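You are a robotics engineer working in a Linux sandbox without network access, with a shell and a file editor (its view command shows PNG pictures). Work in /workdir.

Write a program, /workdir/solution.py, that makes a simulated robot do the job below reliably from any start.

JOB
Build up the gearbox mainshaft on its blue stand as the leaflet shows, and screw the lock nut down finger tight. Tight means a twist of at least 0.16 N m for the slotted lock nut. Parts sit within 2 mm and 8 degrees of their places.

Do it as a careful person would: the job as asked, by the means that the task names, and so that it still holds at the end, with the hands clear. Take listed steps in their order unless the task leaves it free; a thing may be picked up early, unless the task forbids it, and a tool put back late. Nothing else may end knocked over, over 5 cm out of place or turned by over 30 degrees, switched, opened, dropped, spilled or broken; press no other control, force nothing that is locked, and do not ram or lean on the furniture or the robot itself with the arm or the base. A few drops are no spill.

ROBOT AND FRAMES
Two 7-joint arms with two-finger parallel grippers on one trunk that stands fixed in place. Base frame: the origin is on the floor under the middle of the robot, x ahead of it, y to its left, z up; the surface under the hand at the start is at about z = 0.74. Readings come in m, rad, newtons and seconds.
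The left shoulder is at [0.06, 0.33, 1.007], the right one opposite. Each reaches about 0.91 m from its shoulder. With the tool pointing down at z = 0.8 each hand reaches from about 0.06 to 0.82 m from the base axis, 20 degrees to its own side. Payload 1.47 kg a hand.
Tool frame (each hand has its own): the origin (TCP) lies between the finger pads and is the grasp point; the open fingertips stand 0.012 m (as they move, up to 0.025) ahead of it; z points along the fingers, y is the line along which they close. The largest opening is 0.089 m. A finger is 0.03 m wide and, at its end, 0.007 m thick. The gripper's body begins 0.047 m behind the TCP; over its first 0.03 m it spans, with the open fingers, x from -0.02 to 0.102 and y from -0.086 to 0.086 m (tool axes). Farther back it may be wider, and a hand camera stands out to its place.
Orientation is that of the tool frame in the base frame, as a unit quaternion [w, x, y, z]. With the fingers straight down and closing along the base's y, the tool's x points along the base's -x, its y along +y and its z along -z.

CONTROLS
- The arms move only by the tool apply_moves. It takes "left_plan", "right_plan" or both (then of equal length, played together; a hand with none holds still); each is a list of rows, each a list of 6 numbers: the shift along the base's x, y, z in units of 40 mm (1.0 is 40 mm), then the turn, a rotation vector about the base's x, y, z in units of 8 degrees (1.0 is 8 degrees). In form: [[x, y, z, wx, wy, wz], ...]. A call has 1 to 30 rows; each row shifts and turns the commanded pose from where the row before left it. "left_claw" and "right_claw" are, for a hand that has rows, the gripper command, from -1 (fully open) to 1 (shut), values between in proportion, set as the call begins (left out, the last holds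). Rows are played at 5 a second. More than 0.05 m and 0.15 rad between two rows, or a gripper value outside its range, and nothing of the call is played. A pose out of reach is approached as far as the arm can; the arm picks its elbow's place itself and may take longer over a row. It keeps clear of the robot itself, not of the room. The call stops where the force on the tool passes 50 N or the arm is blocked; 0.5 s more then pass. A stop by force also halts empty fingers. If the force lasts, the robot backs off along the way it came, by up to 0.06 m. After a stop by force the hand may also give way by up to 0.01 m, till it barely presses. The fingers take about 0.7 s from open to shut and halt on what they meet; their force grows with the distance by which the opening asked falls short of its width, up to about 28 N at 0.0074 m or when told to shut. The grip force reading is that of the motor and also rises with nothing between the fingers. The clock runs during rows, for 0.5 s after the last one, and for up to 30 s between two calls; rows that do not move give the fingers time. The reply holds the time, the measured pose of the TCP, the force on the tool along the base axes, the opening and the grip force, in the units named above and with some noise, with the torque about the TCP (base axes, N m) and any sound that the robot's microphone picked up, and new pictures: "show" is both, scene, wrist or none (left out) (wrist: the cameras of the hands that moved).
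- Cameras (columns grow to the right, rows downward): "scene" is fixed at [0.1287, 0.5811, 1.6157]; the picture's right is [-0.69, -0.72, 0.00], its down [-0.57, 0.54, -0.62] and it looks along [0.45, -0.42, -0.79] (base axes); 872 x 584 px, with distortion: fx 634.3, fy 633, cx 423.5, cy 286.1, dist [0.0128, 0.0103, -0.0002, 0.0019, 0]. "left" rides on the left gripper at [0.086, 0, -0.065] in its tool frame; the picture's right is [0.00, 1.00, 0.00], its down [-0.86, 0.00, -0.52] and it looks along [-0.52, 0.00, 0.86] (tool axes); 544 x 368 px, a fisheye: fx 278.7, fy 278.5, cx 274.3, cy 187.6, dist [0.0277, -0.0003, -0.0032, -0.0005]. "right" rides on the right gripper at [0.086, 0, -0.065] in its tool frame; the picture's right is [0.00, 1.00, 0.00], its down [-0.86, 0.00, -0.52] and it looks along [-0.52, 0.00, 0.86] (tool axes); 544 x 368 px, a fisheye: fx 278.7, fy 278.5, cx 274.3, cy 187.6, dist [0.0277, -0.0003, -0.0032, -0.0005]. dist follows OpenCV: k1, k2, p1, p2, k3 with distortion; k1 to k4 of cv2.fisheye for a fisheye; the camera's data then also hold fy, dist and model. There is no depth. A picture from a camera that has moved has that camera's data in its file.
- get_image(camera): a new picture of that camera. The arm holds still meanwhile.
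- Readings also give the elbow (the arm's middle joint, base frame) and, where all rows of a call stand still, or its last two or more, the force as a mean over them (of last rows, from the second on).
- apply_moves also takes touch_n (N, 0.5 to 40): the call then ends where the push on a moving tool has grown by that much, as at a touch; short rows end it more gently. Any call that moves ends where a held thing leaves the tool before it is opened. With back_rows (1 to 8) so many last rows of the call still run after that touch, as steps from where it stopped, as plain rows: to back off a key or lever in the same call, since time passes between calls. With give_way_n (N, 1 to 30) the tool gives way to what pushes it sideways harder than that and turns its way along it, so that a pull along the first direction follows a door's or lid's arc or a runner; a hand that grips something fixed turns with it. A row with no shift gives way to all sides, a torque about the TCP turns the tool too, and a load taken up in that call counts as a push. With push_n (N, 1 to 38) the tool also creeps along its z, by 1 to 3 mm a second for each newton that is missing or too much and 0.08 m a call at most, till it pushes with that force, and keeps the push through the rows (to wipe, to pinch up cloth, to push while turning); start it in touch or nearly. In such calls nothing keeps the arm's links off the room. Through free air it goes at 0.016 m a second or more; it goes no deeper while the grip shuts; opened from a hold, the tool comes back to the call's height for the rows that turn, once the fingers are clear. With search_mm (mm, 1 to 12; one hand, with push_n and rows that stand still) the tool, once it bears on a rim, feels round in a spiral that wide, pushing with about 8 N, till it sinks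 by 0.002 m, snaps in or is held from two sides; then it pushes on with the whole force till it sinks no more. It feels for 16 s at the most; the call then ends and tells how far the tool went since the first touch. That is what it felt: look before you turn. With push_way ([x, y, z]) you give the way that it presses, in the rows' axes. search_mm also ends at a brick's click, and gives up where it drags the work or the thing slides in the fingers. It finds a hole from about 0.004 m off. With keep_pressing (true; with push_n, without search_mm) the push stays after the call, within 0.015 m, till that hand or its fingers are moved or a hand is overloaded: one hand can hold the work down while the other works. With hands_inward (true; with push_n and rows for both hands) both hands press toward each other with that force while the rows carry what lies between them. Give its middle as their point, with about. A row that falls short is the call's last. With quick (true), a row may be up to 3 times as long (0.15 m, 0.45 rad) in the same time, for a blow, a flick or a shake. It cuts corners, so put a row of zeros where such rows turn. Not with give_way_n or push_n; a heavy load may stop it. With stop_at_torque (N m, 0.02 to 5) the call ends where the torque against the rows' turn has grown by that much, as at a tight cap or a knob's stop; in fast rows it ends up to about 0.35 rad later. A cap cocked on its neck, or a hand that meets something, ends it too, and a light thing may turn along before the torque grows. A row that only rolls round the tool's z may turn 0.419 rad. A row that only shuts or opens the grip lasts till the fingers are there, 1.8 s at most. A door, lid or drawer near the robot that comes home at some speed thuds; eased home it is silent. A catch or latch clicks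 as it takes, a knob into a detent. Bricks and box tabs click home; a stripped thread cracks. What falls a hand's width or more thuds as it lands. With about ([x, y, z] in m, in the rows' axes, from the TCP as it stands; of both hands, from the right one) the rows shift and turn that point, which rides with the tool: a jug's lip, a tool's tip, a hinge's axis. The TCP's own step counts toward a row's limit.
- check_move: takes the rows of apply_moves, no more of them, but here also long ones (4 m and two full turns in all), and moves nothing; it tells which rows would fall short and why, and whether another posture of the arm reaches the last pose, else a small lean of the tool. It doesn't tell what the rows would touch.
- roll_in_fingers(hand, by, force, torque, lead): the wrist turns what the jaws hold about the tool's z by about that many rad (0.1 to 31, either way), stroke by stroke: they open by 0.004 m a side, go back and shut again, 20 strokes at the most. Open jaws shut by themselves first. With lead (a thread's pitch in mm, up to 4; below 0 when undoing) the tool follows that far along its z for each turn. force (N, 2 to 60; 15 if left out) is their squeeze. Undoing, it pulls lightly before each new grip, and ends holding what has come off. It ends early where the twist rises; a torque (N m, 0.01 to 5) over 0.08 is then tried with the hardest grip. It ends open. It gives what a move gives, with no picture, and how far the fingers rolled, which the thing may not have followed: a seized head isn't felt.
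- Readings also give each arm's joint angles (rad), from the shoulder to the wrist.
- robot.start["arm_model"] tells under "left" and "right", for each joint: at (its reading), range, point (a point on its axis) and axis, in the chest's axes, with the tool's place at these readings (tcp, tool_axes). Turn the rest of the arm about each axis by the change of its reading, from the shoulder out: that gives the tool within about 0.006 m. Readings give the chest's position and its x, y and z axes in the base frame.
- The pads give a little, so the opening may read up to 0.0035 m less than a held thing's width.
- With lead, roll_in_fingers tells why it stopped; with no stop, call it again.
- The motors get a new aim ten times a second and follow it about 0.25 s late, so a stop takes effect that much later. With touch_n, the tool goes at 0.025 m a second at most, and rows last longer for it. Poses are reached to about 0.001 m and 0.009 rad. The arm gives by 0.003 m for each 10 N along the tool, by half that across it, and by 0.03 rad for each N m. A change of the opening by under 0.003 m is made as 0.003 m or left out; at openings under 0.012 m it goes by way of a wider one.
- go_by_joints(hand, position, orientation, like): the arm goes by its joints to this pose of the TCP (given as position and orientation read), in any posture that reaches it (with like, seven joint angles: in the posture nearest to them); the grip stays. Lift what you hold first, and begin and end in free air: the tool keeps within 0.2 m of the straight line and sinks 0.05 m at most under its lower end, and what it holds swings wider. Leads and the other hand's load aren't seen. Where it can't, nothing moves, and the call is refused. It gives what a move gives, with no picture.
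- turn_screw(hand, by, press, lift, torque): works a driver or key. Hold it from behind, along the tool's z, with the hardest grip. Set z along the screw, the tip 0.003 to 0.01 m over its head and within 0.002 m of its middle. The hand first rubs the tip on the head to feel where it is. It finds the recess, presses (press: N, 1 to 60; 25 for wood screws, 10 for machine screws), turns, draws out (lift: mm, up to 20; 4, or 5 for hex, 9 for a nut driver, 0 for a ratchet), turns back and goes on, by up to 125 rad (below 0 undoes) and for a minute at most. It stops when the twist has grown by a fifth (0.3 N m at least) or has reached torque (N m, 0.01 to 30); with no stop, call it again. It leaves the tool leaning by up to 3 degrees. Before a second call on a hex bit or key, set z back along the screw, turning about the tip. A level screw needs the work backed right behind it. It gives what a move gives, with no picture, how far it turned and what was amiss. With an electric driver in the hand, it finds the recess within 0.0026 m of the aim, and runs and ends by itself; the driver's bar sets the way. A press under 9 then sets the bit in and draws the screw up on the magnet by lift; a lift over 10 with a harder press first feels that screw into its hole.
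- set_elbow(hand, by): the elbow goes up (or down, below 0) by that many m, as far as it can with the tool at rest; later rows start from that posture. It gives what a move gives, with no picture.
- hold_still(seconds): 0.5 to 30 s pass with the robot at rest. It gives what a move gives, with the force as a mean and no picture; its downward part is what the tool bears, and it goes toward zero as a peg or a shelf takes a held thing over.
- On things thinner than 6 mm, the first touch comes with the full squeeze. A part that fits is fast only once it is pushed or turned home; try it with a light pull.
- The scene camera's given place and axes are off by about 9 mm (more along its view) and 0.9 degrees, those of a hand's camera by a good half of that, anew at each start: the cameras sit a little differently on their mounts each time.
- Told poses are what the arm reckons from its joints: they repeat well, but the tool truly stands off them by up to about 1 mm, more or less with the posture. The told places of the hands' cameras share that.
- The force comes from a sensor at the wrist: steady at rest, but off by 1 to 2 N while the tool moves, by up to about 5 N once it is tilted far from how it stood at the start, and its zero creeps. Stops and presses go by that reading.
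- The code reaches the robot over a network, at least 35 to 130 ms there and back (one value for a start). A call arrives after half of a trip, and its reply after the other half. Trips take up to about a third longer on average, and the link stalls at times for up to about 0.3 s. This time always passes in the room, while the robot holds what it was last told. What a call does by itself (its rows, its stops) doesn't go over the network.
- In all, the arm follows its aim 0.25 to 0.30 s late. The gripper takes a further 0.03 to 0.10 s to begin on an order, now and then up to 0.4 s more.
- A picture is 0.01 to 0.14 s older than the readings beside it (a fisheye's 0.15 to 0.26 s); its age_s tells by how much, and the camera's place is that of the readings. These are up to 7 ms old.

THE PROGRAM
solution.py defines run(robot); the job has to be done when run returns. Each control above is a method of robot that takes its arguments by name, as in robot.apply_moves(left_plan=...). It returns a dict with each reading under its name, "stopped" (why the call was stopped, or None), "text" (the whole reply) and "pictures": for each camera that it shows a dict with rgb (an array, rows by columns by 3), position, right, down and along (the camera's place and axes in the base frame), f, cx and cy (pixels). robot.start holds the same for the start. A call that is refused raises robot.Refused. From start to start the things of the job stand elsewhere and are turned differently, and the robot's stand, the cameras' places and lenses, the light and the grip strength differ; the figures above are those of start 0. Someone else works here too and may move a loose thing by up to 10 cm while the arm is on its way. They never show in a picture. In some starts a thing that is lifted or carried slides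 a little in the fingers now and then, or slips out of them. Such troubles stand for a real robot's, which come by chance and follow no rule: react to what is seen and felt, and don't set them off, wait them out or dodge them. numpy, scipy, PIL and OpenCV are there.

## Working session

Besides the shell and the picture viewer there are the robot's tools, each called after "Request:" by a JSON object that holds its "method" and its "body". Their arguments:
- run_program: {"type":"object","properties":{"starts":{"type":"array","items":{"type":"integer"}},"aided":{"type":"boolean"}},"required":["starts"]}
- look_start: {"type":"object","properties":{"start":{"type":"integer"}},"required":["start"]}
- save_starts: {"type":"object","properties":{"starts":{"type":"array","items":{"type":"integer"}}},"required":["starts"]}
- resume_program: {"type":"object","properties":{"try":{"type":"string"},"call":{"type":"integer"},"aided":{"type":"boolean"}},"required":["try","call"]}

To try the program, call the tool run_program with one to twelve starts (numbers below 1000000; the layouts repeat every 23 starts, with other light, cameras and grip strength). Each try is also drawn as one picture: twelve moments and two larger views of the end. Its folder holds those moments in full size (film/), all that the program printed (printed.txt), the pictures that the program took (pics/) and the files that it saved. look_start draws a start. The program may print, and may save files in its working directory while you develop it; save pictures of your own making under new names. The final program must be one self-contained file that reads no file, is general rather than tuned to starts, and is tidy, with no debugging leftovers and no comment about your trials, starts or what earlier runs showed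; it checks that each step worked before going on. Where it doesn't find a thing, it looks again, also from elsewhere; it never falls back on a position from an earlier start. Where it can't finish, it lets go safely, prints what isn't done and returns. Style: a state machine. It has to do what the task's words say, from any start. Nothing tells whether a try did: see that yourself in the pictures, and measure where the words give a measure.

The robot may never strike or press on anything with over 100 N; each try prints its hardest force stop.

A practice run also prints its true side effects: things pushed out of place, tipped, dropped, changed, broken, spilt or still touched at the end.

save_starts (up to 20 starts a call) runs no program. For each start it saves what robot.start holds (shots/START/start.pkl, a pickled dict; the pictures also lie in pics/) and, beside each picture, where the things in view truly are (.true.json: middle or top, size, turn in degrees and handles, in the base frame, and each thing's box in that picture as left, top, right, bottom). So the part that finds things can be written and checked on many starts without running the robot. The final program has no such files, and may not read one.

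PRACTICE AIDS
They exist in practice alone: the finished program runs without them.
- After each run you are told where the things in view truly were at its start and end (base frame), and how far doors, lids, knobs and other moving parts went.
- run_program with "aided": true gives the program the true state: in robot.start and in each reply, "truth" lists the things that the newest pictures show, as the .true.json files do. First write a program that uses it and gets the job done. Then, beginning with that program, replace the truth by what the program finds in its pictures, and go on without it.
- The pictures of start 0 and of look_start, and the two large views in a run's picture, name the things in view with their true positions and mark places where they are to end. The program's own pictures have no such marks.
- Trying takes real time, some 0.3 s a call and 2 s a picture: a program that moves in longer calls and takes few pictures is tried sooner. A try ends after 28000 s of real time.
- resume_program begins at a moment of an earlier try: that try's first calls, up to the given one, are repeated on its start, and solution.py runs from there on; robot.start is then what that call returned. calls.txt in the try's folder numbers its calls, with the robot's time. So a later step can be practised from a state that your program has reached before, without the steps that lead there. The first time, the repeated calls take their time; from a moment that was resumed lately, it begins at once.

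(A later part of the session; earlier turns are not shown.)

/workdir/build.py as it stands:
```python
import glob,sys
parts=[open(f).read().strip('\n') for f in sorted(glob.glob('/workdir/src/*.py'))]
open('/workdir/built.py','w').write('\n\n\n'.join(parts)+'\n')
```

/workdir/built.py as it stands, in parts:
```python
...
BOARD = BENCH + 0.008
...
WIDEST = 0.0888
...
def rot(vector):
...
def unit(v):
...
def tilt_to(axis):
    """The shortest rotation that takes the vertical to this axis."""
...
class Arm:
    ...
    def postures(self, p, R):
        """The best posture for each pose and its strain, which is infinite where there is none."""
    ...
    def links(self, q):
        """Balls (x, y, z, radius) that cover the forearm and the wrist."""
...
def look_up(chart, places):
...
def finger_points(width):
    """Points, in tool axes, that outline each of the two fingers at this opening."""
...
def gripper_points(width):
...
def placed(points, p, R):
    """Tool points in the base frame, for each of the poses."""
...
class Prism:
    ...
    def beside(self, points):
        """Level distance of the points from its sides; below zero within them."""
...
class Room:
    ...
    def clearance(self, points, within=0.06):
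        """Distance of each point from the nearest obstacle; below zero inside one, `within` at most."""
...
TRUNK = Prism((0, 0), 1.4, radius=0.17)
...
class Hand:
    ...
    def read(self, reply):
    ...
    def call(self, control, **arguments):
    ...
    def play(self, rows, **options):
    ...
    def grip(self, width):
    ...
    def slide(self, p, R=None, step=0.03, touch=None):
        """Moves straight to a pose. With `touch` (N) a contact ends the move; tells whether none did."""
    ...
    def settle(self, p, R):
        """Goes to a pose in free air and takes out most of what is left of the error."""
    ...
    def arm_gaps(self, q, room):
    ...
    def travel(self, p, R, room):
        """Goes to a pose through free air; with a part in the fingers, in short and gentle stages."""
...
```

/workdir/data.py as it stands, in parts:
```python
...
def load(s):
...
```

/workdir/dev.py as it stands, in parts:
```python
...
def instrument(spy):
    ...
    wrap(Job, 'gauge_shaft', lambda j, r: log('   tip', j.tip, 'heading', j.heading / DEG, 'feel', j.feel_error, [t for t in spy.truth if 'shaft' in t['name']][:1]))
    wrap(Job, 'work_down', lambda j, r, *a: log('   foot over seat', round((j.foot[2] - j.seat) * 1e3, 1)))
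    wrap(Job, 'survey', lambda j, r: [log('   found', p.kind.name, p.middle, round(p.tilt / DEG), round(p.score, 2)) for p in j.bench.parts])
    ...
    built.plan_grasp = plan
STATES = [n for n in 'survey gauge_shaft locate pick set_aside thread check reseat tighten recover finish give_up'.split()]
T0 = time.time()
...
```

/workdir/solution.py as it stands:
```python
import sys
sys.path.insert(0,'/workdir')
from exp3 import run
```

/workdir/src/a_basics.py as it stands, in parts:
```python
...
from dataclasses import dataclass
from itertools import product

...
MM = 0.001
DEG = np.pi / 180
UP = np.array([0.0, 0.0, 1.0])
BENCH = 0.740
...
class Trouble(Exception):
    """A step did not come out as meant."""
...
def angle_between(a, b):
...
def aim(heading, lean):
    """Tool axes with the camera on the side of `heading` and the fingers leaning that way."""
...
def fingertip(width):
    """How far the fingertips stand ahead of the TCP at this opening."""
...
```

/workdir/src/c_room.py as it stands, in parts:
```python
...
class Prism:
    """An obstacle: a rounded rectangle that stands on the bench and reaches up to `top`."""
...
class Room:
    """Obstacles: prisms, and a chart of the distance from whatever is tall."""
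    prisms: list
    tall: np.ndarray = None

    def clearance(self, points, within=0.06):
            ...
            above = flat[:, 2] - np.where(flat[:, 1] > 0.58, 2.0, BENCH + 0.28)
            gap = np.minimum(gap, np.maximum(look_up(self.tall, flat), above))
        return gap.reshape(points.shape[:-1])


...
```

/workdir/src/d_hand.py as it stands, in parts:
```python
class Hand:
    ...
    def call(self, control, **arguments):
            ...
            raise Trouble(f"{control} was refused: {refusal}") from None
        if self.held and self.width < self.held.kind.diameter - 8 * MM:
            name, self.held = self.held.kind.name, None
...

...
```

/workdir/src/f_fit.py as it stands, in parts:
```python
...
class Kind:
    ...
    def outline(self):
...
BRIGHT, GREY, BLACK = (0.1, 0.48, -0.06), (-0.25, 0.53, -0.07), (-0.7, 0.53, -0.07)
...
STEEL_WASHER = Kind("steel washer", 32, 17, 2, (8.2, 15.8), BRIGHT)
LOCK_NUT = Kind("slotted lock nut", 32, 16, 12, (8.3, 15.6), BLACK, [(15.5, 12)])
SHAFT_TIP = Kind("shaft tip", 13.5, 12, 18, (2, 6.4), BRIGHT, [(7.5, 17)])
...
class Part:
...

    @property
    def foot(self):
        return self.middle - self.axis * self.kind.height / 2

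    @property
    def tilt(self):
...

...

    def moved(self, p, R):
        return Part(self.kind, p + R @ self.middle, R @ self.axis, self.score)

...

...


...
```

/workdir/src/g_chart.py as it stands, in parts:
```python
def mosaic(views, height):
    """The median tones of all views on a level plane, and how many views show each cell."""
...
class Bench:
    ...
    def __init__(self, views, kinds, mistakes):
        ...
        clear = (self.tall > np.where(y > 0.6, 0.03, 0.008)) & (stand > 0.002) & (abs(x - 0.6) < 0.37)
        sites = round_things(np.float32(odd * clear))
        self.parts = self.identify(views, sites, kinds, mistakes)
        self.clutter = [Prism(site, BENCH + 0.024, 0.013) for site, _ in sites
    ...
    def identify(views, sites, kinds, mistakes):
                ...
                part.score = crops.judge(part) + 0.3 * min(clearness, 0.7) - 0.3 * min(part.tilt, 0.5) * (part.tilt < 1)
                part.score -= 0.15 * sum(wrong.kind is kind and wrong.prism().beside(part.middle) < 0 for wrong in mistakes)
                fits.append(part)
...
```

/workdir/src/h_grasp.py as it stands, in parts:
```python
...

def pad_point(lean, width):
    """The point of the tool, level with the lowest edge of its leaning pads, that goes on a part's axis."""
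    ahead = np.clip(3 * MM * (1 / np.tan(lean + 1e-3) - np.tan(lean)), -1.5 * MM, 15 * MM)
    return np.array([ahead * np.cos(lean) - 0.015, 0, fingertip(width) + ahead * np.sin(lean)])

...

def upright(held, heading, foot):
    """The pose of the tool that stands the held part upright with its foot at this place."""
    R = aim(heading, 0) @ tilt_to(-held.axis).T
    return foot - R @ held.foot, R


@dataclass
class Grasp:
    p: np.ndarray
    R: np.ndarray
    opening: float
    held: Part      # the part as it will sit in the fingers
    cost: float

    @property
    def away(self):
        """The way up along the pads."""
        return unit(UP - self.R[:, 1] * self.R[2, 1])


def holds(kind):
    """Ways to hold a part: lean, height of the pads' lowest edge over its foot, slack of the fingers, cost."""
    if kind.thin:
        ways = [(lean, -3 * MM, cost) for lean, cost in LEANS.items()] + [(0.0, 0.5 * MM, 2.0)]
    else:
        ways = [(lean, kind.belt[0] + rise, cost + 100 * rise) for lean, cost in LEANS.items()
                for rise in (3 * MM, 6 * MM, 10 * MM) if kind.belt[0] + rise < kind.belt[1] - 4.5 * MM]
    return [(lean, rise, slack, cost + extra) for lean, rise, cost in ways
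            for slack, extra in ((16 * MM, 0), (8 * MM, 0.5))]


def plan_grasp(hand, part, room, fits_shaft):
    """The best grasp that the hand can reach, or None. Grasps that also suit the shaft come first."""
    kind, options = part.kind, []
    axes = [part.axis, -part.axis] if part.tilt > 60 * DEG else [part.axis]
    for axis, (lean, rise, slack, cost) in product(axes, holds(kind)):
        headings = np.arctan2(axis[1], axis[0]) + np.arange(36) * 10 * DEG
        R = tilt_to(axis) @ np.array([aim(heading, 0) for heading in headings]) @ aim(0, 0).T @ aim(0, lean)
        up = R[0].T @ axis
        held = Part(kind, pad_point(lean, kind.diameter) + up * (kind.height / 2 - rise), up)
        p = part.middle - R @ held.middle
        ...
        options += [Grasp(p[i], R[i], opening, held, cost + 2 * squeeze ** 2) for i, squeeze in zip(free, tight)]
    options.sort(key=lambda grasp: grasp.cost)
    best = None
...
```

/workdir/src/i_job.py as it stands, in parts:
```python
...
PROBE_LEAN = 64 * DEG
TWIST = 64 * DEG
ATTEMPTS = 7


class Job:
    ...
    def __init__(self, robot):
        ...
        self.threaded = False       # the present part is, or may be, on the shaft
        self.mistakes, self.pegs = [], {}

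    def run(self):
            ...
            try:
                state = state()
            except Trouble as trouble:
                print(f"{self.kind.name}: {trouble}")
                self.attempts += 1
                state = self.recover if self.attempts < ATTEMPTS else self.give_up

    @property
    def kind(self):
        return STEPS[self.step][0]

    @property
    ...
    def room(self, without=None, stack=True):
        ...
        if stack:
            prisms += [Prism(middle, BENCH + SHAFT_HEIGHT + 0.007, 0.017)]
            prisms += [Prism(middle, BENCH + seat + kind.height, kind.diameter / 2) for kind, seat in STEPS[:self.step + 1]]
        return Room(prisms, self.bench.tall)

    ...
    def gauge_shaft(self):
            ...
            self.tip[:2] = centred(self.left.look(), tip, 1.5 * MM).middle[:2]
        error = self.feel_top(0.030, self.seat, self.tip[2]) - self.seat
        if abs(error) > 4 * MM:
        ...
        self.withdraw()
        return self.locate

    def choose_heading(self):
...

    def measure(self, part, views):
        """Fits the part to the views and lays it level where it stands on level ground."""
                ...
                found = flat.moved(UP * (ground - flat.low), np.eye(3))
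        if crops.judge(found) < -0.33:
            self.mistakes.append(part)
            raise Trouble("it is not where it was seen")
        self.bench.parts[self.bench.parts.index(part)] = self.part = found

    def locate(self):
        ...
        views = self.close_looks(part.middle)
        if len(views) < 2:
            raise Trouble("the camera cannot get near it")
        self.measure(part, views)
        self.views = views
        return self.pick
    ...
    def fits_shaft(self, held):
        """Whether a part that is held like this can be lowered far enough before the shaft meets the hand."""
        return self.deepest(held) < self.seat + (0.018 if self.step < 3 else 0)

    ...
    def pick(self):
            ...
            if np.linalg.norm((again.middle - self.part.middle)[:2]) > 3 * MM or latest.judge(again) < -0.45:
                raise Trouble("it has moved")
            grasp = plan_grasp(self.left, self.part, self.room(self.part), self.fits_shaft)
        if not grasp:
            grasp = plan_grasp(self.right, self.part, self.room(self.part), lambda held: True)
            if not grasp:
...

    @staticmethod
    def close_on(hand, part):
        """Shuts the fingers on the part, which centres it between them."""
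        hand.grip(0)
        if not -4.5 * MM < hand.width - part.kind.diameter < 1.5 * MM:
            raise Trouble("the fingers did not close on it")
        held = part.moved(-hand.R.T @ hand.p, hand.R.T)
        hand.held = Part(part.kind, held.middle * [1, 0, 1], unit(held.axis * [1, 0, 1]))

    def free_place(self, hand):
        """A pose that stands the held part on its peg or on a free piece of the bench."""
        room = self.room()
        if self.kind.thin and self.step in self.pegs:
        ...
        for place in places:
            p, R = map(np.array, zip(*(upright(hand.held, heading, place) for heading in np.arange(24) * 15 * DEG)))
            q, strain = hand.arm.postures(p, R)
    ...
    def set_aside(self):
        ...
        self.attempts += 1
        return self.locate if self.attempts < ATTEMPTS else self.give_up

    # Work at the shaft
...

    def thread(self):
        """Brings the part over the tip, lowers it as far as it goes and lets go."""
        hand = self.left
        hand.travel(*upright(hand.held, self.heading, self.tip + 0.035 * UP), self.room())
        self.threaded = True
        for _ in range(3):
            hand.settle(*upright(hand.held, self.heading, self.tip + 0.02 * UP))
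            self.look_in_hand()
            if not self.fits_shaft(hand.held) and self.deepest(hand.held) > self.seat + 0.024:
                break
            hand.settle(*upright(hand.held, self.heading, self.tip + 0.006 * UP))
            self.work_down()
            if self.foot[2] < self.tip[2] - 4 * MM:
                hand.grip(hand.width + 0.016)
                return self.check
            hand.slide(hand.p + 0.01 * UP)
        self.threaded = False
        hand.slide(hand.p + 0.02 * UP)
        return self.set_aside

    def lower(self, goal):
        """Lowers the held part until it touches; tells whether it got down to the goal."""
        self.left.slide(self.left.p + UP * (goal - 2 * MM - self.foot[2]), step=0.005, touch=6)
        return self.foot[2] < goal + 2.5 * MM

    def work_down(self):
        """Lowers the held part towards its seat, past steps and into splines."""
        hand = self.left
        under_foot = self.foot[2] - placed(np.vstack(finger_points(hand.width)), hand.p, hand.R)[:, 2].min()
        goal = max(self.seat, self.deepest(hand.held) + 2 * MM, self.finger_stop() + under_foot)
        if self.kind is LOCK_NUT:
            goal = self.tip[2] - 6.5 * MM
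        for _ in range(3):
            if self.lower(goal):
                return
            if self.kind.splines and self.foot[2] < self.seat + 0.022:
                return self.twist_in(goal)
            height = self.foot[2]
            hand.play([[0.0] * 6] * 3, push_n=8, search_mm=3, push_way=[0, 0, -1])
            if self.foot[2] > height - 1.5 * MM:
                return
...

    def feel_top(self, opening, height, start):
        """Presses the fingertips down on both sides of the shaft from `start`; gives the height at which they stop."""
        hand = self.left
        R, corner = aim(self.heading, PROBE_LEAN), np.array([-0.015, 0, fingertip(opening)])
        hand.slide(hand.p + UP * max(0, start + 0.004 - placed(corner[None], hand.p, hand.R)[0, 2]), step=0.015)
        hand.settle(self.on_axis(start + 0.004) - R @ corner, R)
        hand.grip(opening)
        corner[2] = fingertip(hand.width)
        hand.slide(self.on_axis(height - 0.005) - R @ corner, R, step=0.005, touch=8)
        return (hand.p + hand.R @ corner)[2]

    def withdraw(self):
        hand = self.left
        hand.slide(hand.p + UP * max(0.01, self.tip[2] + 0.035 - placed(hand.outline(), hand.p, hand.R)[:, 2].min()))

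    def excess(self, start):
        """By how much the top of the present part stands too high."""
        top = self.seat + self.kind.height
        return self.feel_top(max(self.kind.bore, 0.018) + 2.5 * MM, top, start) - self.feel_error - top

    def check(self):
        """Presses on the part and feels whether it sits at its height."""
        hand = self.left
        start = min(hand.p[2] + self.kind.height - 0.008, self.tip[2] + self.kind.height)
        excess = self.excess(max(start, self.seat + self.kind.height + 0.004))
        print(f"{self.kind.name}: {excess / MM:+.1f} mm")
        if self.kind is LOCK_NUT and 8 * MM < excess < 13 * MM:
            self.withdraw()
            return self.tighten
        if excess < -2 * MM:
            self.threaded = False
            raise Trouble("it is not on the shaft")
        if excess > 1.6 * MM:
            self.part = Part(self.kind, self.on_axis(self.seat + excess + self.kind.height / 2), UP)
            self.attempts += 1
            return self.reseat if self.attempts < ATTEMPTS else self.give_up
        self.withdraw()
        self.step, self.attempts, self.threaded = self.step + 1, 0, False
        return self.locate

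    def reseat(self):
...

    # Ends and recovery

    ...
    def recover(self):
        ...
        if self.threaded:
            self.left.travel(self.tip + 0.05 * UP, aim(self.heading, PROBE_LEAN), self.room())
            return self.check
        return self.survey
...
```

```bash
cd /workdir; cp -r src cache/src_old1; python3 - <<'E'
import re
p='src/i_job.py'; s=open(p).read()
a=s.index('    def thread(self):'); b=s.index('    def feel_top(')
s=s[:a]+'''    def thread(self):
        """Brings the part over the tip, works it down as far as the hand can go and lets go."""
        hand = self.left
        hand.travel(*upright(hand.held, self.heading, self.tip + 0.035 * UP), self.room())
        self.threaded = True
        for height in self.tip[2] + 0.012, None, None:
            height = height or self.foot[2] + 0.005
            hand.slide(hand.p + UP * (height - self.foot[2]), step=0.008, touch=None if height > self.tip[2] else 12)
            self.centre()
            if self.work_down():
                break
        if self.foot[2] > self.tip[2] - 4 * MM:
            hand.slide(hand.p + 0.03 * UP)
            self.threaded = False
            return self.set_aside
        hand.grip(hand.width + 0.016)
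        return self.press if self.kind is BALL_BEARING else self.check

    def centre(self):
        """Stands the held part upright on the shaft's axis, at its present height."""
        hand = self.left
        self.look_in_hand()
        p, R = upright(hand.held, self.heading, self.on_axis(self.foot[2]))
        if self.foot[2] > self.tip[2] + 2 * MM:
            hand.settle(p, R)
        else:
            hand.slide(p, R, touch=12)

    def finger_stop(self):
        """The height at which fingers that hold the present part come down on the parts below."""
        wider = [seat + kind.belt[1] for kind, seat in STEPS[:self.step] if kind.diameter > self.kind.diameter - MM]
        return BENCH + max(wider, default=0)

    def release_height(self):
        """How far down the hand is to take the foot of the held part."""
        hand = self.left
        if self.kind in STARTED_AT:
            return self.tip[2] - STARTED_AT[self.kind]
        under_foot = self.foot[2] - placed(np.vstack(finger_points(hand.width)), hand.p, hand.R)[:, 2].min()
        return max(self.seat, self.deepest(hand.held) + 2 * MM, self.finger_stop() + under_foot)

    def work_down(self):
        """Lowers the held part. Where it catches, the hand presses and twists it to and fro, then feels round."""
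        hand, kind, goal = self.left, self.kind, self.release_height()
        span = 2 * np.pi / kind.splines + 4 * DEG if kind.splines else 2 * STROKE
        push = {"push_n": 14 if kind.splines else 5 if kind.thin else 10, "push_way": [0, 0, -1]}
        strokes = int(np.ceil(span / STROKE))
        ways, free, idle = cycle([1] * strokes + [-1] * strokes), True, 0
        for _ in range(60):
            before = self.foot[2]
            if free:
                hand.slide(hand.p + UP * (goal - 2 * MM - before), step=0.005, touch=5)
            elif idle < 2 * strokes:
                rows = [[0, 0, 0, 0, 0, next(ways) * span / strokes / 6 / (8 * DEG)]] * 6
                hand.play(rows, about=(self.foot - hand.p).tolist(), give_way_n=2, **push)
            elif idle == 2 * strokes and kind is not BALL_BEARING:
                hand.play([[0.0] * 6] * 3, search_mm=3, **push)
            else:
                break
            sunk = before - self.foot[2]
            if self.foot[2] < goal + 2 * MM:
                return True
            idle = 0 if free or sunk > 0.5 * MM else idle + 1
            free = not free and sunk > 6 * MM
        return self.foot[2] < self.seat + 8 * MM

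    def press(self):
        """Presses the ball bearing home with upright fingertips, which twist it to and fro."""
        hand, R = self.left, aim(self.heading, 0)
        self.withdraw()
        hand.travel(self.tip + 0.06 * UP, R, self.room())
        hand.grip(PROBE_OPENING)
        hand.settle(self.tip + UP * (0.018 + fingertip(hand.width)), R)
        hand.slide(self.on_axis(self.seat + fingertip(hand.width)), R, step=0.005, touch=5)
        idle = 0
        for stroke in range(30):
            before = hand.p[2]
            hand.play([[0, 0, 0, 0, 0, 0.5 * (-1) ** stroke]] * 6, push_n=min(18 + 6 * stroke, 36))
            idle = 0 if hand.p[2] < before - 0.3 * MM else idle + 1
            if idle == 2:
                break
        self.withdraw()
        return self.check

'''+s[b:]
a=s.index('    def feel_top('); b=s.index('    # Ends and recovery')
s=s[:a]+'''    def feel_top(self, opening, height, start):
        """Presses the fingertips down on both sides of the shaft from `start`; gives the height at which they stop."""
        hand = self.left
        R, corner = aim(self.heading, PROBE_LEAN), np.array([-0.015, 0, fingertip(opening)])
        if angle_between(hand.R[:, 2], UP) > 150 * DEG or np.linalg.norm((hand.p - self.tip)[:2]) > 0.04:
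            start = self.tip[2] + 0.025
            hand.travel(self.on_axis(start + 0.01) - R @ corner, R, self.room())
        hand.slide(hand.p + UP * max(0, start - placed(corner[None], hand.p, hand.R)[0, 2]), step=0.015)
        hand.settle(self.on_axis(start) - R @ corner, R)
        hand.grip(opening)
        corner[2] = fingertip(hand.width)
        hand.slide(self.on_axis(height - 0.005) - R @ corner, R, step=0.005, touch=8)
        return (hand.p + hand.R @ corner)[2]

    def withdraw(self):
        hand = self.left
        hand.slide(hand.p + UP * max(0.01, self.tip[2] + 0.035 - placed(hand.outline(), hand.p, hand.R)[:, 2].min()))

    def check(self):
        """Presses on the part and feels whether it sits at its height."""
        hand, kind = self.left, self.kind
        top = self.seat + kind.height
        start = np.clip(hand.p[2] + kind.height - 0.008, top + 0.008, self.tip[2] + kind.height + 0.004)
        excess = self.feel_top(max(kind.bore + 2.5 * MM, PROBE_OPENING), top, start) - self.feel_error - top
        print(f"{kind.name}: {excess / MM:+.1f} mm from its seat")
        if excess < -2 * MM:
            self.threaded = False
            raise Trouble("it is not on the shaft")
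        if excess < 1.5 * MM and (self.tight or kind is not LOCK_NUT):
            self.withdraw()
            self.step, self.attempts, self.threaded = self.step + 1, 0, False
            return self.locate if self.step < len(STEPS) else self.finish
        self.part = Part(kind, self.on_axis(self.seat + excess + kind.height / 2), UP)
        self.attempts += 1
        if kind is LOCK_NUT and self.part.foot[2] < self.tip[2] - 4.5 * MM:
            return self.tighten
        return self.press if kind is BALL_BEARING else self.reseat

    def reseat(self):
        """Takes hold of a part that is stuck on the shaft, frees it and lowers it again."""
        hand, kind = self.left, self.kind
        rise = max(-3 * MM if kind.thin else kind.belt[0] + 3 * MM, self.finger_stop() + 1.5 * MM - self.part.foot[2])
        if rise > kind.belt[1] - 3 * MM:
            return self.check
        hand.slide(hand.p + 0.006 * UP)
        hand.grip(kind.diameter + 0.016)
        R = aim(self.heading, 58 * DEG)
        p = self.part.foot + rise * UP - R @ pad_point(58 * DEG, kind.diameter)
        hand.settle(p + UP * (kind.height - rise + 0.006), R)
        hand.slide(p, R, step=0.005, touch=5)
        self.close_on(hand, self.part)
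        hand.slide(hand.p + 0.003 * UP, step=0.002, touch=15)
        self.centre()
        self.work_down()
        hand.grip(hand.width + 0.016)
        return self.check

    def tighten(self):
        """Rolls the nut down with upright fingers until it is tight. One that jammed is first turned back."""
        hand, R, foot = self.left, aim(self.heading, 0), self.part.foot[2]
        self.withdraw()
        hand.grip(LOCK_NUT.diameter + 0.012)
        hand.travel(self.tip + 0.06 * UP, R, self.room())
        turns = [-2 * np.pi] * self.tight + [31] * 8
        self.tight = False
        for turn in turns:
            hand.settle(self.on_axis(max(foot, self.seat) + 4.5 * MM + fingertip(LOCK_NUT.diameter)), R)
            start = hand.p[2]
            hand.call("roll_in_fingers", hand="left", by=turn, force=15, torque=NUT_TORQUE, lead=np.sign(turn) * NUT_PITCH)
            foot -= start - hand.p[2]
            if turn > 0 and hand.stopped:
                self.tight = "torque" in hand.stopped
                break
        hand.grip(LOCK_NUT.diameter + 0.016)
        self.withdraw()
        return self.check

'''+s[b:]
s=s.replace('''            self.left.travel(self.tip + 0.05 * UP, aim(self.heading, PROBE_LEAN), self.room())
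            return self.check''','''            self.left.travel(self.tip + 0.07 * UP, aim(self.heading, PROBE_LEAN), self.room())
            return self.check''')
s=s.replace('''                state = state()
            except Trouble as trouble:
                print(f"{self.kind.name}: {trouble}")
                self.attempts += 1
                state = self.recover if self.attempts < ATTEMPTS else self.give_up
''','''                state = state()
            except Trouble as trouble:
                print(f"{self.kind.name}: {trouble}")
                self.attempts += 1
                state = self.recover
            if state and self.attempts > ATTEMPTS:
                state = self.give_up
''')
s=s.replace("        return self.locate if self.attempts < ATTEMPTS else self.give_up\n","        return self.locate\n")
s=s.replace("        return STEPS[self.step][0]\n","        return STEPS[min(self.step, len(STEPS) - 1)][0]\n")
s=s.replace("        self.mistakes, self.pegs = [], {}\n","        self.tight = False          # the nut has stopped the wrist\n        self.mistakes, self.pegs = [], {}\n")
s=s.replace("TWIST = 64 * DEG\nATTEMPTS = 7\n","""PROBE_OPENING = 0.0205
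TWIST, STROKE = 64 * DEG, 13 * DEG
# How far these parts go onto the tip before they are let go, to be pressed or screwed home.
STARTED_AT = {BALL_BEARING: 0.013, LOCK_NUT: 0.007}
ATTEMPTS = 8
""")
s=s.replace('''    @property
    def stack_top(self):
        return BENCH + max([STEPS[0][1]] + [seat + kind.height for kind, seat in STEPS[:self.step]])

''','')
s=s.replace("error = self.feel_top(0.030, self.seat, self.tip[2]) - self.seat","error = self.feel_top(0.030, self.seat, self.tip[2] + 0.004) - self.seat")
s=s.replace('''        if not -4.5 * MM < hand.width - part.kind.diameter < 1.5 * MM:
            raise Trouble("the fingers did not close on it")
''','''        if not -(1.8 + 0.4 * part.kind.teeth) * MM < hand.width - part.kind.diameter < MM:
            self.mistakes.append(part)
            raise Trouble("the fingers did not close on it")
''').replace('''    @staticmethod
    def close_on(hand, part):''','''    def close_on(self, hand, part):''')
s=s.replace('''        if crops.judge(found) < -0.33:
            self.mistakes.append(part)
            raise Trouble("it is not where it was seen")
''','''        if crops.judge(found) < -0.33:
            self.doubt(part, "it is not where it was seen")
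''')
s=s.replace('''                raise Trouble("it has moved")
''','''                self.doubt(self.part, "it has moved")
''')
s=s.replace('''    def measure(self, part, views):''','''    def doubt(self, part, reason):
        """Asks for a new survey, unless the last one has already found the part again in spite of such a doubt."""
        if not any(part.repeats(wrong) for wrong in self.mistakes):
            self.mistakes.append(part)
            raise Trouble(reason)

    def measure(self, part, views):''')
s=s.replace('''        if len(views) < 2:
            raise Trouble("the camera cannot get near it")
''','''        if len(views) < 2:
            self.mistakes.append(part)
            raise Trouble("the camera cannot get near it")
''')
open(p,'w').write(s)
p='src/a_basics.py'; s=open(p).read(); s=s.replace('import product','import cycle, product'); open(p,'w').write(s)
p='src/f_fit.py'; s=open(p).read()
s=s.replace('''    def moved(self, p, R):''','''    def repeats(self, other):
        return self.kind is other.kind and np.linalg.norm((self.middle - other.middle)[:2]) < 0.012

    def moved(self, p, R):''')
s=s.replace('(8.3, 15.6), BLACK, [(15.5, 12)])','(8.3, 15.6), BLACK, [(15.5, 12)])')
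open(p,'w').write(s)
p='src/g_chart.py'; s=open(p).read()
s=s.replace("sum(wrong.kind is kind and wrong.prism().beside(part.middle) < 0 for wrong in mistakes)","sum(part.repeats(wrong) for wrong in mistakes)")
open(p,'w').write(s)
p='src/h_grasp.py'; s=open(p).read()
s=s.replace('''def pad_point(lean, width):
    """The point of the tool, level with the lowest edge of its leaning pads, that goes on a part's axis."""
    ahead = np.clip(3 * MM * (1 / np.tan(lean + 1e-3) - np.tan(lean)), -1.5 * MM, 15 * MM)
''','''def pad_point(lean, width, shallow=0.0):
    """The point of the tool, level with the lowest edge of its leaning pads, that goes on a part's axis."""
    ahead = np.clip(3 * MM * (1 / np.tan(lean + 1e-3) - np.tan(lean)), -1.5 * MM, 15 * MM) + shallow
''')
s=s.replace('''    axes = [part.axis, -part.axis] if part.tilt > 60 * DEG else [part.axis]
    for axis, (lean, rise, slack, cost) in product(axes, holds(kind)):
''','''    lying = part.tilt > 60 * DEG
    for axis, (lean, rise, slack, cost) in product([part.axis, -part.axis][:1 + lying], holds(kind)):
''').replace("pad_point(lean, kind.diameter) + up","pad_point(lean, kind.diameter, 2.5 * MM * lying) + up")
open(p,'w').write(s)
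E
sed -i "s/thread check reseat/thread press check reseat/; s/log('   foot over seat', round((j.foot\[2\] - j.seat) \* 1e3, 1))/log('   foot over seat', round((j.foot[2] - j.seat) * 1e3, 1), r)/" dev.py
python3 build.py; cat > t23.py <<'E'
from t22 import *
for s,nm in ((11,'large needle'),(13,'small needle')):
    J=job(s); B=J.bench; d=load(s); J.step=1 if s==11 else 7
    part=[p for p in B.parts if p.kind is J.kind][0]; t=[t for t in d['parts'] if nm in t['name']][0]
    J.mistakes=[part]; J.measure(part,t['views']); part=J.part
    print(part.middle,part.axis,t['centre'],Crops(t['views'],part.middle).judge(part))
    for h in J.left,J.right:
        g=plan_grasp(h,part,J.room(part),J.fits_shaft)
        print(g and (np.arctan2(g.held.axis[0],-g.held.axis[2])/DEG,g.cost,g.p,g.R[:,2],g.R[:,0],g.opening,J.fits_shaft(g.held)))
E
python3 t23.py
```

```text
[0.563 0.06  0.756] [-0.996  0.086 -0.   ] [0.564, 0.061, 0.756] -0.3419509614510092
None
None
[0.713 0.255 0.754] [-0.999 -0.051  0.   ] [0.713, 0.255, 0.754] -0.15880326814658058
None
None
```

```bash
cd /workdir; cat >> t23.py <<'E'
    kind=part.kind; room=J.room(part); hand=J.left
    for axis in part.axis,-part.axis:
      for lean in 58*DEG,68*DEG:
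        rise=6*MM; heading=np.arctan2(axis[1],axis[0])
        for hd in heading,heading+np.pi:
            R=tilt_to(axis)@aim(hd,0)@aim(0,0).T@aim(0,lean)
            if R[2,2]>0: continue
            up=R.T@axis; held=Part(kind,pad_point(lean,kind.diameter,.0025)+up*(kind.height/2-rise),up); p=part.middle-R@held.middle
            P=placed(np.vstack([gripper_points(kind.diameter+.008),*finger_points(kind.diameter)]),p,R)
            q,st=hand.arm.postures(p,R)
            print('  ',axis.round(1),round(lean/DEG),'low',round((P[:,2].min()-BENCH)*1e3,1),'clear',round(room.clearance(P).min()*1e3,1),P[room.clearance(P).argmin()],'strain',st,'arm',hand.arm_gaps(q,room),J.right.arm.postures(p,R)[1])
E
python3 t23.py
```

```text
[0.563 0.06  0.756] [-0.996  0.086 -0.   ] [0.564, 0.061, 0.756] -0.3419509614510092
None
None
   [-1.   0.1 -0. ] 58 low 1.1 clear -3.7 [0.541 0.09  0.75 ] strain [0.192] arm [0.065] [0.032]
   [-1.   0.1 -0. ] 68 low 5.8 clear -3.7 [0.543 0.088 0.75 ] strain [0.194] arm [0.065] [0.033]
   [ 1.  -0.1  0. ] 58 low 1.1 clear -15.2 [0.637 0.077 0.848] strain [0.14] arm [-0.025] [inf]
   [ 1.  -0.1  0. ] 68 low 5.8 clear -12.9 [0.635 0.077 0.828] strain [0.] arm [-0.039] [inf]
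[0.713 0.255 0.754] [-0.999 -0.051  0.   ] [0.713, 0.255, 0.754] -0.15880326814658058
None
None
   [-1.  -0.1  0. ] 58 low -0.9 clear -21.5 [0.646 0.222 0.793] strain [0.227] arm [-0.024] [inf]
   [-1.  -0.1  0. ] 68 low 3.8 clear -14.8 [0.654 0.222 0.805] strain [0.172] arm [-0.04] [inf]
   [ 1.   0.1 -0. ] 58 low -0.9 clear -55.2 [0.867 0.249 0.79 ] strain [inf] arm [-0.001] [inf]
   [ 1.   0.1 -0. ] 68 low 3.8 clear -46.6 [0.859 0.248 0.818] strain [inf] arm [-0.003] [inf]
```

```bash
cd /workdir; python3 - <<'E'
p='src/h_grasp.py'; s=open(p).read()
a=s.index('def upright(')
s=s[:a]+'''def upright(held, heading, foot):
    """The pose of the tool that stands the held part upright with its foot at this place."""
    R = aim(heading, 0) @ tilt_to(-held.axis).T
    return foot - R @ held.foot, R


def can_stand(held):
    return angle_between(held.axis, -UP) < max(LEANS) + 5 * DEG


def put_down(held, heading, place):
    """The pose of the tool that stands the held part on this place, or lays it there if the hand would be too low."""
    if can_stand(held):
        return upright(held, heading, place)
    R = aim(heading, 0)
    return place + UP * held.kind.diameter / 2 - R @ held.middle, R


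@dataclass
class Grasp:
    p: np.ndarray
    R: np.ndarray
    opening: float
    held: Part      # the part as it will sit in the fingers
    cost: float

    @property
    def away(self):
        """The way up along the pads."""
        return unit(UP - self.R[:, 1] * self.R[2, 1])


def holds(part):
    """Ways to hold a part: tool axes that will do, the part as it then sits in the fingers, and a cost."""
    kind, lying = part.kind, part.tilt > 60 * DEG
    if kind.thin:
        ways = [(lean, -3 * MM, cost) for lean, cost in LEANS.items()] + [(0.0, 0.5 * MM, 2.0)]
    else:
        ways = [(lean, kind.belt[0] + rise, cost + 100 * rise) for lean, cost in LEANS.items()
                for rise in (3 * MM, 6 * MM, 10 * MM) if kind.belt[0] + rise < kind.belt[1] - 4.5 * MM]
    bearing = np.arctan2(part.axis[1], part.axis[0])
    turns = np.array([rot(UP * (bearing + turn)) for turn in np.arange(36) * 10 * DEG])
    for axis, (lean, rise, cost) in product([part.axis, -part.axis][:1 + lying], ways):
        up = aim(0, lean).T @ UP
        middle = pad_point(lean, kind.diameter, 2.5 * MM * lying) + up * (kind.height / 2 - rise)
        yield tilt_to(axis) @ turns @ aim(0, lean), Part(kind, middle, up), cost
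    for R in turns[::9] @ aim(0, 0) if lying else ():
        yield R[None], Part(kind, UP * (fingertip(kind.diameter) - 5 * MM), R.T @ part.axis), 2.0


def plan_grasp(hand, part, room, fits_shaft):
    """The best grasp that the hand can reach, or None. Grasps that also suit the shaft come first."""
    options, margin = [], (0.25 if part.kind.thin and part.low < BOARD + 3 * MM else 1.5) * MM
    for (R, held, cost), (slack, extra) in product(holds(part), ((16 * MM, 0), (8 * MM, 0.5))):
        p, opening = part.middle - R @ held.middle, min(held.gripped + slack, WIDEST)
        points = placed(np.vstack([gripper_points(opening), *finger_points(held.gripped)]), p, R)
        free = np.flatnonzero((points[..., 2].min(1) > BENCH + margin) & (TRUNK.beside(points).min(1) > 0.03))
        free = free[room.clearance(points[free], 0.004).min(1) > margin]
        tight = 1 - room.clearance(points[free] + 0.004 * UP, 0.012).min(1) / 0.012
        cost += extra + (0 if fits_shaft(held) else 5)
        options += [Grasp(p[i], R[i], opening, held, cost + 2 * squeeze ** 2) for i, squeeze in zip(free, tight)]
'''+s[s.index('    options.sort('):]
open(p,'w').write(s)
p='src/f_fit.py'; s=open(p).read()
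s=s.replace('''    def repeats(self''','''    @property
    def gripped(self):
        """The width between the pads, of a part that is given in tool axes."""
        return self.kind.height if abs(self.axis[1]) > 0.7 else self.kind.diameter

    def repeats(self''')
open(p,'w').write(s)
p='src/d_hand.py'; s=open(p).read()
s=s.replace("self.width < self.held.kind.diameter - 8 * MM","self.width < self.held.gripped - 8 * MM")
open(p,'w').write(s)
p='src/i_job.py'; s=open(p).read()
a=s.index('        hand.grip(0)\n'); b=s.index('    def free_place')
s=s[:a]+'''        hand.grip(0)
        held = part.moved(-hand.R.T @ hand.p, hand.R.T)
        if not -(1.8 + 0.4 * part.kind.teeth) * MM < hand.width - held.gripped < MM:
            self.mistakes.append(part)
            raise Trouble("the fingers did not close on it")
        square = [1, 0, 1] if held.gripped == part.kind.diameter else [0, 1, 0]
        hand.held = Part(part.kind, held.middle * [1, 0, 1], unit(held.axis * square))

'''+s[b:]
s=s.replace("zip(*(upright(hand.held, heading, place) for","zip(*(put_down(hand.held, heading, place) for")
s=s.replace("        return self.deepest(held) < self.seat + (0.018 if self.step < 3 else 0)","        return can_stand(held) and self.deepest(held) < self.seat + (0.018 if self.step < 3 else 0)")
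s=s.replace("plan_grasp(self.right, self.part, self.room(self.part), lambda held: True)","plan_grasp(self.right, self.part, self.room(self.part), can_stand)")
open(p,'w').write(s)
p='src/g_chart.py'; s=open(p).read()
s=s.replace('''def mosaic(''','''# Where the pegs for the thin parts stand on the right-hand board, from its middle.
PEGS = np.array([(0.108, 0.045, 0), (0.108, -0.045, 0), (0.025, -0.045, 0), (-0.110, -0.045, 0)])


def mosaic(''',1)
s=s.replace('''        sites = round_things(np.float32(odd * clear))
''','''        self.pegs = (PEGS @ rot(UP * self.boards[1].yaw).T)[:, :2] + self.boards[1].middle
        sites = [site for site in round_things(np.float32(odd * clear)) if not self.on_peg(site[0])]
        sites += [(peg, 0.5) for peg in self.pegs]
''')
s=s.replace('''    @staticmethod
    def identify(views, sites, kinds, mistakes):''','''    def on_peg(self, place):
        return np.linalg.norm(self.pegs - place[:2], axis=1).min() < 0.012

    def identify(self, views, sites, kinds, mistakes):''')
s=s.replace('''                part.score -= 0.15 * sum(''','''                part.score += 0.25 * self.on_peg(part.middle) * (1 if kind.thin else -1)
                part.score -= 0.15 * sum(''')
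open(p,'w').write(s)
E
python3 build.py; python3 t23.py | grep -v '^  '; (python3 t17.py 0 > o1.txt & python3 t17.py 1 > o2.txt; wait); cat o1.txt o2.txt | sort -n
```

```text
[0.563 0.06  0.756] [-0.996  0.086 -0.   ] [0.564, 0.061, 0.756] -0.3419509614510092
(np.float64(90.0013949154417), np.float64(8.441882742855565), array([0.563, 0.06 , 0.776]), array([ 0.,  0., -1.]), array([-0.996,  0.086,  0.   ]), 0.048, np.False_)
(np.float64(90.0013949154417), np.float64(8.422834986563455), array([0.563, 0.06 , 0.776]), array([ 0.,  0., -1.]), array([-0.996,  0.086,  0.   ]), 0.048, np.False_)
[0.713 0.255 0.754] [-0.999 -0.051  0.   ] [0.713, 0.255, 0.754] -0.15880326814658058
None
None
0 -100 5 j0=-0.18
1 -100 4 7:l68c1.5t0[0.75 0.11]
2 -100 5 j6=-0.15
3 -100 5 j0=-0.29 j3=-0.18 5:l50c1.3t0[0.73 0.2 ] j12=-0.20
4 -100 5
5 -100 5 7:l58c1.5t0[0.73 0.03] 9:l58c1.4t0[0.61 0.  ] R11:l50c0.5t0[ 0.75 -0.27]
6 -100 5 1:l68c2.6t0[ 0.7  -0.28]
7 -100 5 j3=-0.19
8 -100 5 j3=-0.28
9 -100 5 4:l0c7.9t6[0.71 0.16]
10 -100 5 R9:l50c0.7t0[ 0.81 -0.16]
11 -100 4 LOST(1,2) j1=-0.37 1:l-81c8.4t81[0.56 0.06] 2:l58c1.6t0[0.75 0.06]
12 -100 5
13 -100 4 j2=-0.20 j7=-0.16 NONE(7,[0.71 0.25 0.75])
14 -100 5 2:l50c1.3t0[0.76 0.1 ] 3:l50c1.2t6[ 0.74 -0.03]
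15 -100 4 LOST(5,2) j5=-0.21 9:l35c1.2t21[0.59 0.14]
16 -100 5 R1:l50c0.5t0[ 0.84 -0.12]
17 -100 5 8:l50c1.1t0[0.76 0.17]
18 -100 5 3:l50c1.4t7[0.75 0.09]
19 -100 5
21 -100 4 5:l18c8.3t12[0.7  0.06]
22 -100 5 8:l50c1.4t0[0.73 0.18]
```

```bash
cd /workdir; cat > t24.py <<'E'
from t22 import *
s=13; J=job(s); B=J.bench; d=load(s); J.step=7
part=[p for p in B.parts if p.kind is J.kind][0]; t=[t for t in d['parts'] if 'small needle' in t['name']][0]
J.mistakes=[part]; J.measure(part,t['views']); part=J.part; room=J.room(part); hand=J.left
print(B.plate)
for R,held,c in holds(part):
    if len(R)>1: continue
    R=R[0]; p=part.middle-R@held.middle
    P=placed(np.vstack([gripper_points(held.gripped+.008),*finger_points(held.gripped)]),p,R); q,st=hand.arm.postures(p,R)
    print(R[:,0].round(1),'low',round((P[:,2].min()-BENCH)*1e3,1),'clear',round(room.clearance(P).min()*1e3,1),P[room.clearance(P).argmin()],'strain',st,'arm',hand.arm_gaps(q,room),hand.arm.links(q)[0][(room.clearance(hand.arm.links(q)[0,:,:3],.14)-hand.arm.links(q)[0,:,3]).argmin()])
print([round(float(look_up(B.tall,np.array([[x,.255]]))[0]),3) for x in (.7,.75,.8,.85)])
E
python3 t24.py
```

```text
Prism(middle=(np.float64(0.6391903133448444), np.float64(0.22700480357386296)), top=0.753, radius=0.0, half=(np.float64(0.04305789120110629), np.float64(0.05101009175523471)), yaw=np.float64(-0.0007263706802105134))
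[-1.  -0.1  0. ] low 9.0 clear -5.7 [0.643 0.237 0.864] strain [0.25] arm [0.015] [0.713 0.255 0.944 0.05 ]
[ 0.1 -1.   0. ] low 8.9 clear -5.4 [0.661 0.237 0.813] strain [0.] arm [0.015] [0.713 0.255 0.944 0.05 ]
[1.  0.1 0. ] low 9.0 clear -3.2 [0.815 0.246 0.864] strain [0.] arm [0.015] [0.713 0.255 0.944 0.05 ]
[-0.1  1.   0. ] low 8.9 clear -5.4 [0.661 0.237 0.813] strain [0.] arm [0.015] [0.713 0.255 0.944 0.05 ]
[0.114, 0.064, 0.014, -0.038]
```

```bash
cd /workdir; python3 - <<'E'
from data import *
for s in (0,13,5):
    d=load(s); print(s,[(t['name'],t['centre'],t['size'],t.get('tilt'),t.get('yaw')) for t in d['others']][:12])
    P=d['P']; B=pickle.load(open(f'cache/bench{s}.pkl','rb')); y0=B.plate.middle[1]
    m=(P[:,0]>.76)&(P[:,2]>.77)&(abs(P[:,1]-y0)<.25); Q=P[m]
    for z0 in (.78,.82,.86,.9):
        k=(Q[:,2]>z0)&(Q[:,2]<z0+.04)
        if k.sum()>3: print('  z',z0+.02,k.sum(),'tall dist',np.percentile(look_up(B.tall,Q[k]),[10,50,90]).round(3),'y',np.percentile(Q[k,1]-y0,[2,98]).round(2),'x',np.percentile(Q[k,0],[10,50,90]).round(3))
E
```

```text
0 [('parts board', [0.542, -0.028, 0.751], [0.19, 0.3, 0.023], 0, -88.0), ('yellow hose plug', [0.656, -0.317, 0.747], [0.017, 0.015, 0.045], 91, -90.0), ('leaflet', [0.93, 0.116, 0.873], [0.42, 0.193, 0.265], 0, -89.0), ('parts board', [0.635, 0.377, 0.751], [0.2, 0.3, 0.023], 0, -90.0)]
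  z 0.8 494 tall dist [-0.045 -0.035 -0.025] y [-0.24  0.13] x [0.854 0.869 0.878]
  z 0.84 605 tall dist [-0.064 -0.051 -0.044] y [-0.24  0.13] x [0.877 0.884 0.897]
  z 0.88 165 tall dist [-0.086 -0.072 -0.041] y [-0.24  0.12] x [0.904 0.908 0.921]
  z 0.92 34 tall dist [-0.097 -0.083 -0.038] y [-0.24  0.13] x [0.925 0.93  0.937]
13 [('parts board', [0.549, 0.003, 0.751], [0.19, 0.3, 0.023], 0, -101.0), ('yellow hose plug', [0.656, -0.267, 0.747], [0.017, 0.015, 0.045], 91, -90.0), ('yellow hose plug', [0.656, -0.319, 0.747], [0.017, 0.015, 0.045], 91, -90.0), ('leaflet', [0.912, 0.208, 0.873], [0.42, 0.193, 0.265], 0, -90.0), ('parts board', [0.635, 0.427, 0.751], [0.2, 0.3, 0.023], 0, -90.0)]
  z 0.8 572 tall dist [-0.046 -0.037 -0.027] y [-0.21  0.17] x [0.84  0.853 0.859]
  z 0.84 594 tall dist [-0.064 -0.053 -0.041] y [-0.2   0.18] x [0.861 0.866 0.879]
  z 0.88 121 tall dist [-0.088 -0.077 -0.059] y [-0.19  0.15] x [0.885 0.89  0.902]
  z 0.92 22 tall dist [-0.072 -0.055 -0.037] y [-0.22 -0.17] x [0.908 0.911 0.914]
5 [('parts board', [0.635, -0.123, 0.751], [0.19, 0.3, 0.023], 0, -90.0), ('parts board', [0.635, 0.277, 0.751], [0.2, 0.3, 0.023], 0, -90.0), ('yellow hose plug', [0.656, -0.417, 0.747], [0.017, 0.015, 0.045], 91, -90.0), ('leaflet', [0.917, 0.067, 0.873], [0.42, 0.193, 0.265], 0, -87.0)]
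  z 0.8 438 tall dist [-0.046 -0.038 -0.025] y [-0.19  0.18] x [0.839 0.855 0.865]
  z 0.84 552 tall dist [-0.066 -0.052 -0.038] y [-0.19  0.18] x [0.858 0.873 0.885]
  z 0.88 165 tall dist [-0.089 -0.074 -0.044] y [-0.19  0.13] x [0.887 0.9   0.913]
  z 0.92 26 tall dist [-0.098 -0.095 -0.065] y [-0.16  0.07] x [0.915 0.919 0.925]
```

```bash
cd /workdir; python3 - <<'E'
p='src/c_room.py'; s=open(p).read()
s=s.replace('''    """Obstacles: prisms, and a chart of the distance from whatever is tall."""
    prisms: list
    tall: np.ndarray = None
''','''    """Obstacles: prisms, and a chart of the distance from whatever is tall. The leaflet, at `leaflet_y`, leans back."""
    prisms: list
    tall: np.ndarray = None
    leaflet_y: float = 0.0
''')
s=s.replace('''            gap = np.minimum(gap, np.maximum(look_up(self.tall, flat), above))
''','''            back = np.clip(0.3 * (flat[:, 2] - BENCH), 0, 0.04) * (abs(flat[:, 1] - self.leaflet_y) < 0.15)
            gap = np.minimum(gap, np.maximum(look_up(self.tall, flat) + back, above))
''')
open(p,'w').write(s)
p='src/i_job.py'; s=open(p).read()
s=s.replace("return Room(prisms, self.bench.tall)","return Room(prisms, self.bench.tall, middle[1])")
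s=s.replace("Prism(middle, BENCH + SHAFT_HEIGHT + 0.007, 0.017)","Prism(middle, BENCH + SHAFT_HEIGHT + 0.007, 0.015)")
open(p,'w').write(s)
E
python3 build.py; python3 t23.py | grep -v '^  '; printf "import sys\nsys.path.insert(0,'/workdir')\nfrom dev import run\n" > solution.py
```

```text
[0.563 0.06  0.756] [-0.996  0.086 -0.   ] [0.564, 0.061, 0.756] -0.3419509614510092
(np.float64(90.0013949154417), np.float64(8.40420875968667), array([0.563, 0.06 , 0.776]), array([ 0.,  0., -1.]), array([-0.996,  0.086,  0.   ]), 0.048, np.False_)
(np.float64(90.0013949154417), np.float64(8.38516100339455), array([0.563, 0.06 , 0.776]), array([ 0.,  0., -1.]), array([-0.996,  0.086,  0.   ]), 0.048, np.False_)
[0.713 0.255 0.754] [-0.999 -0.051  0.   ] [0.713, 0.255, 0.754] -0.15880326814658058
(np.float64(-89.99711830298591), np.float64(7.611751999682913), array([0.713, 0.255, 0.774]), array([ 0.,  0., -1.]), array([0.999, 0.051, 0.   ]), 0.044, np.False_)
None
```

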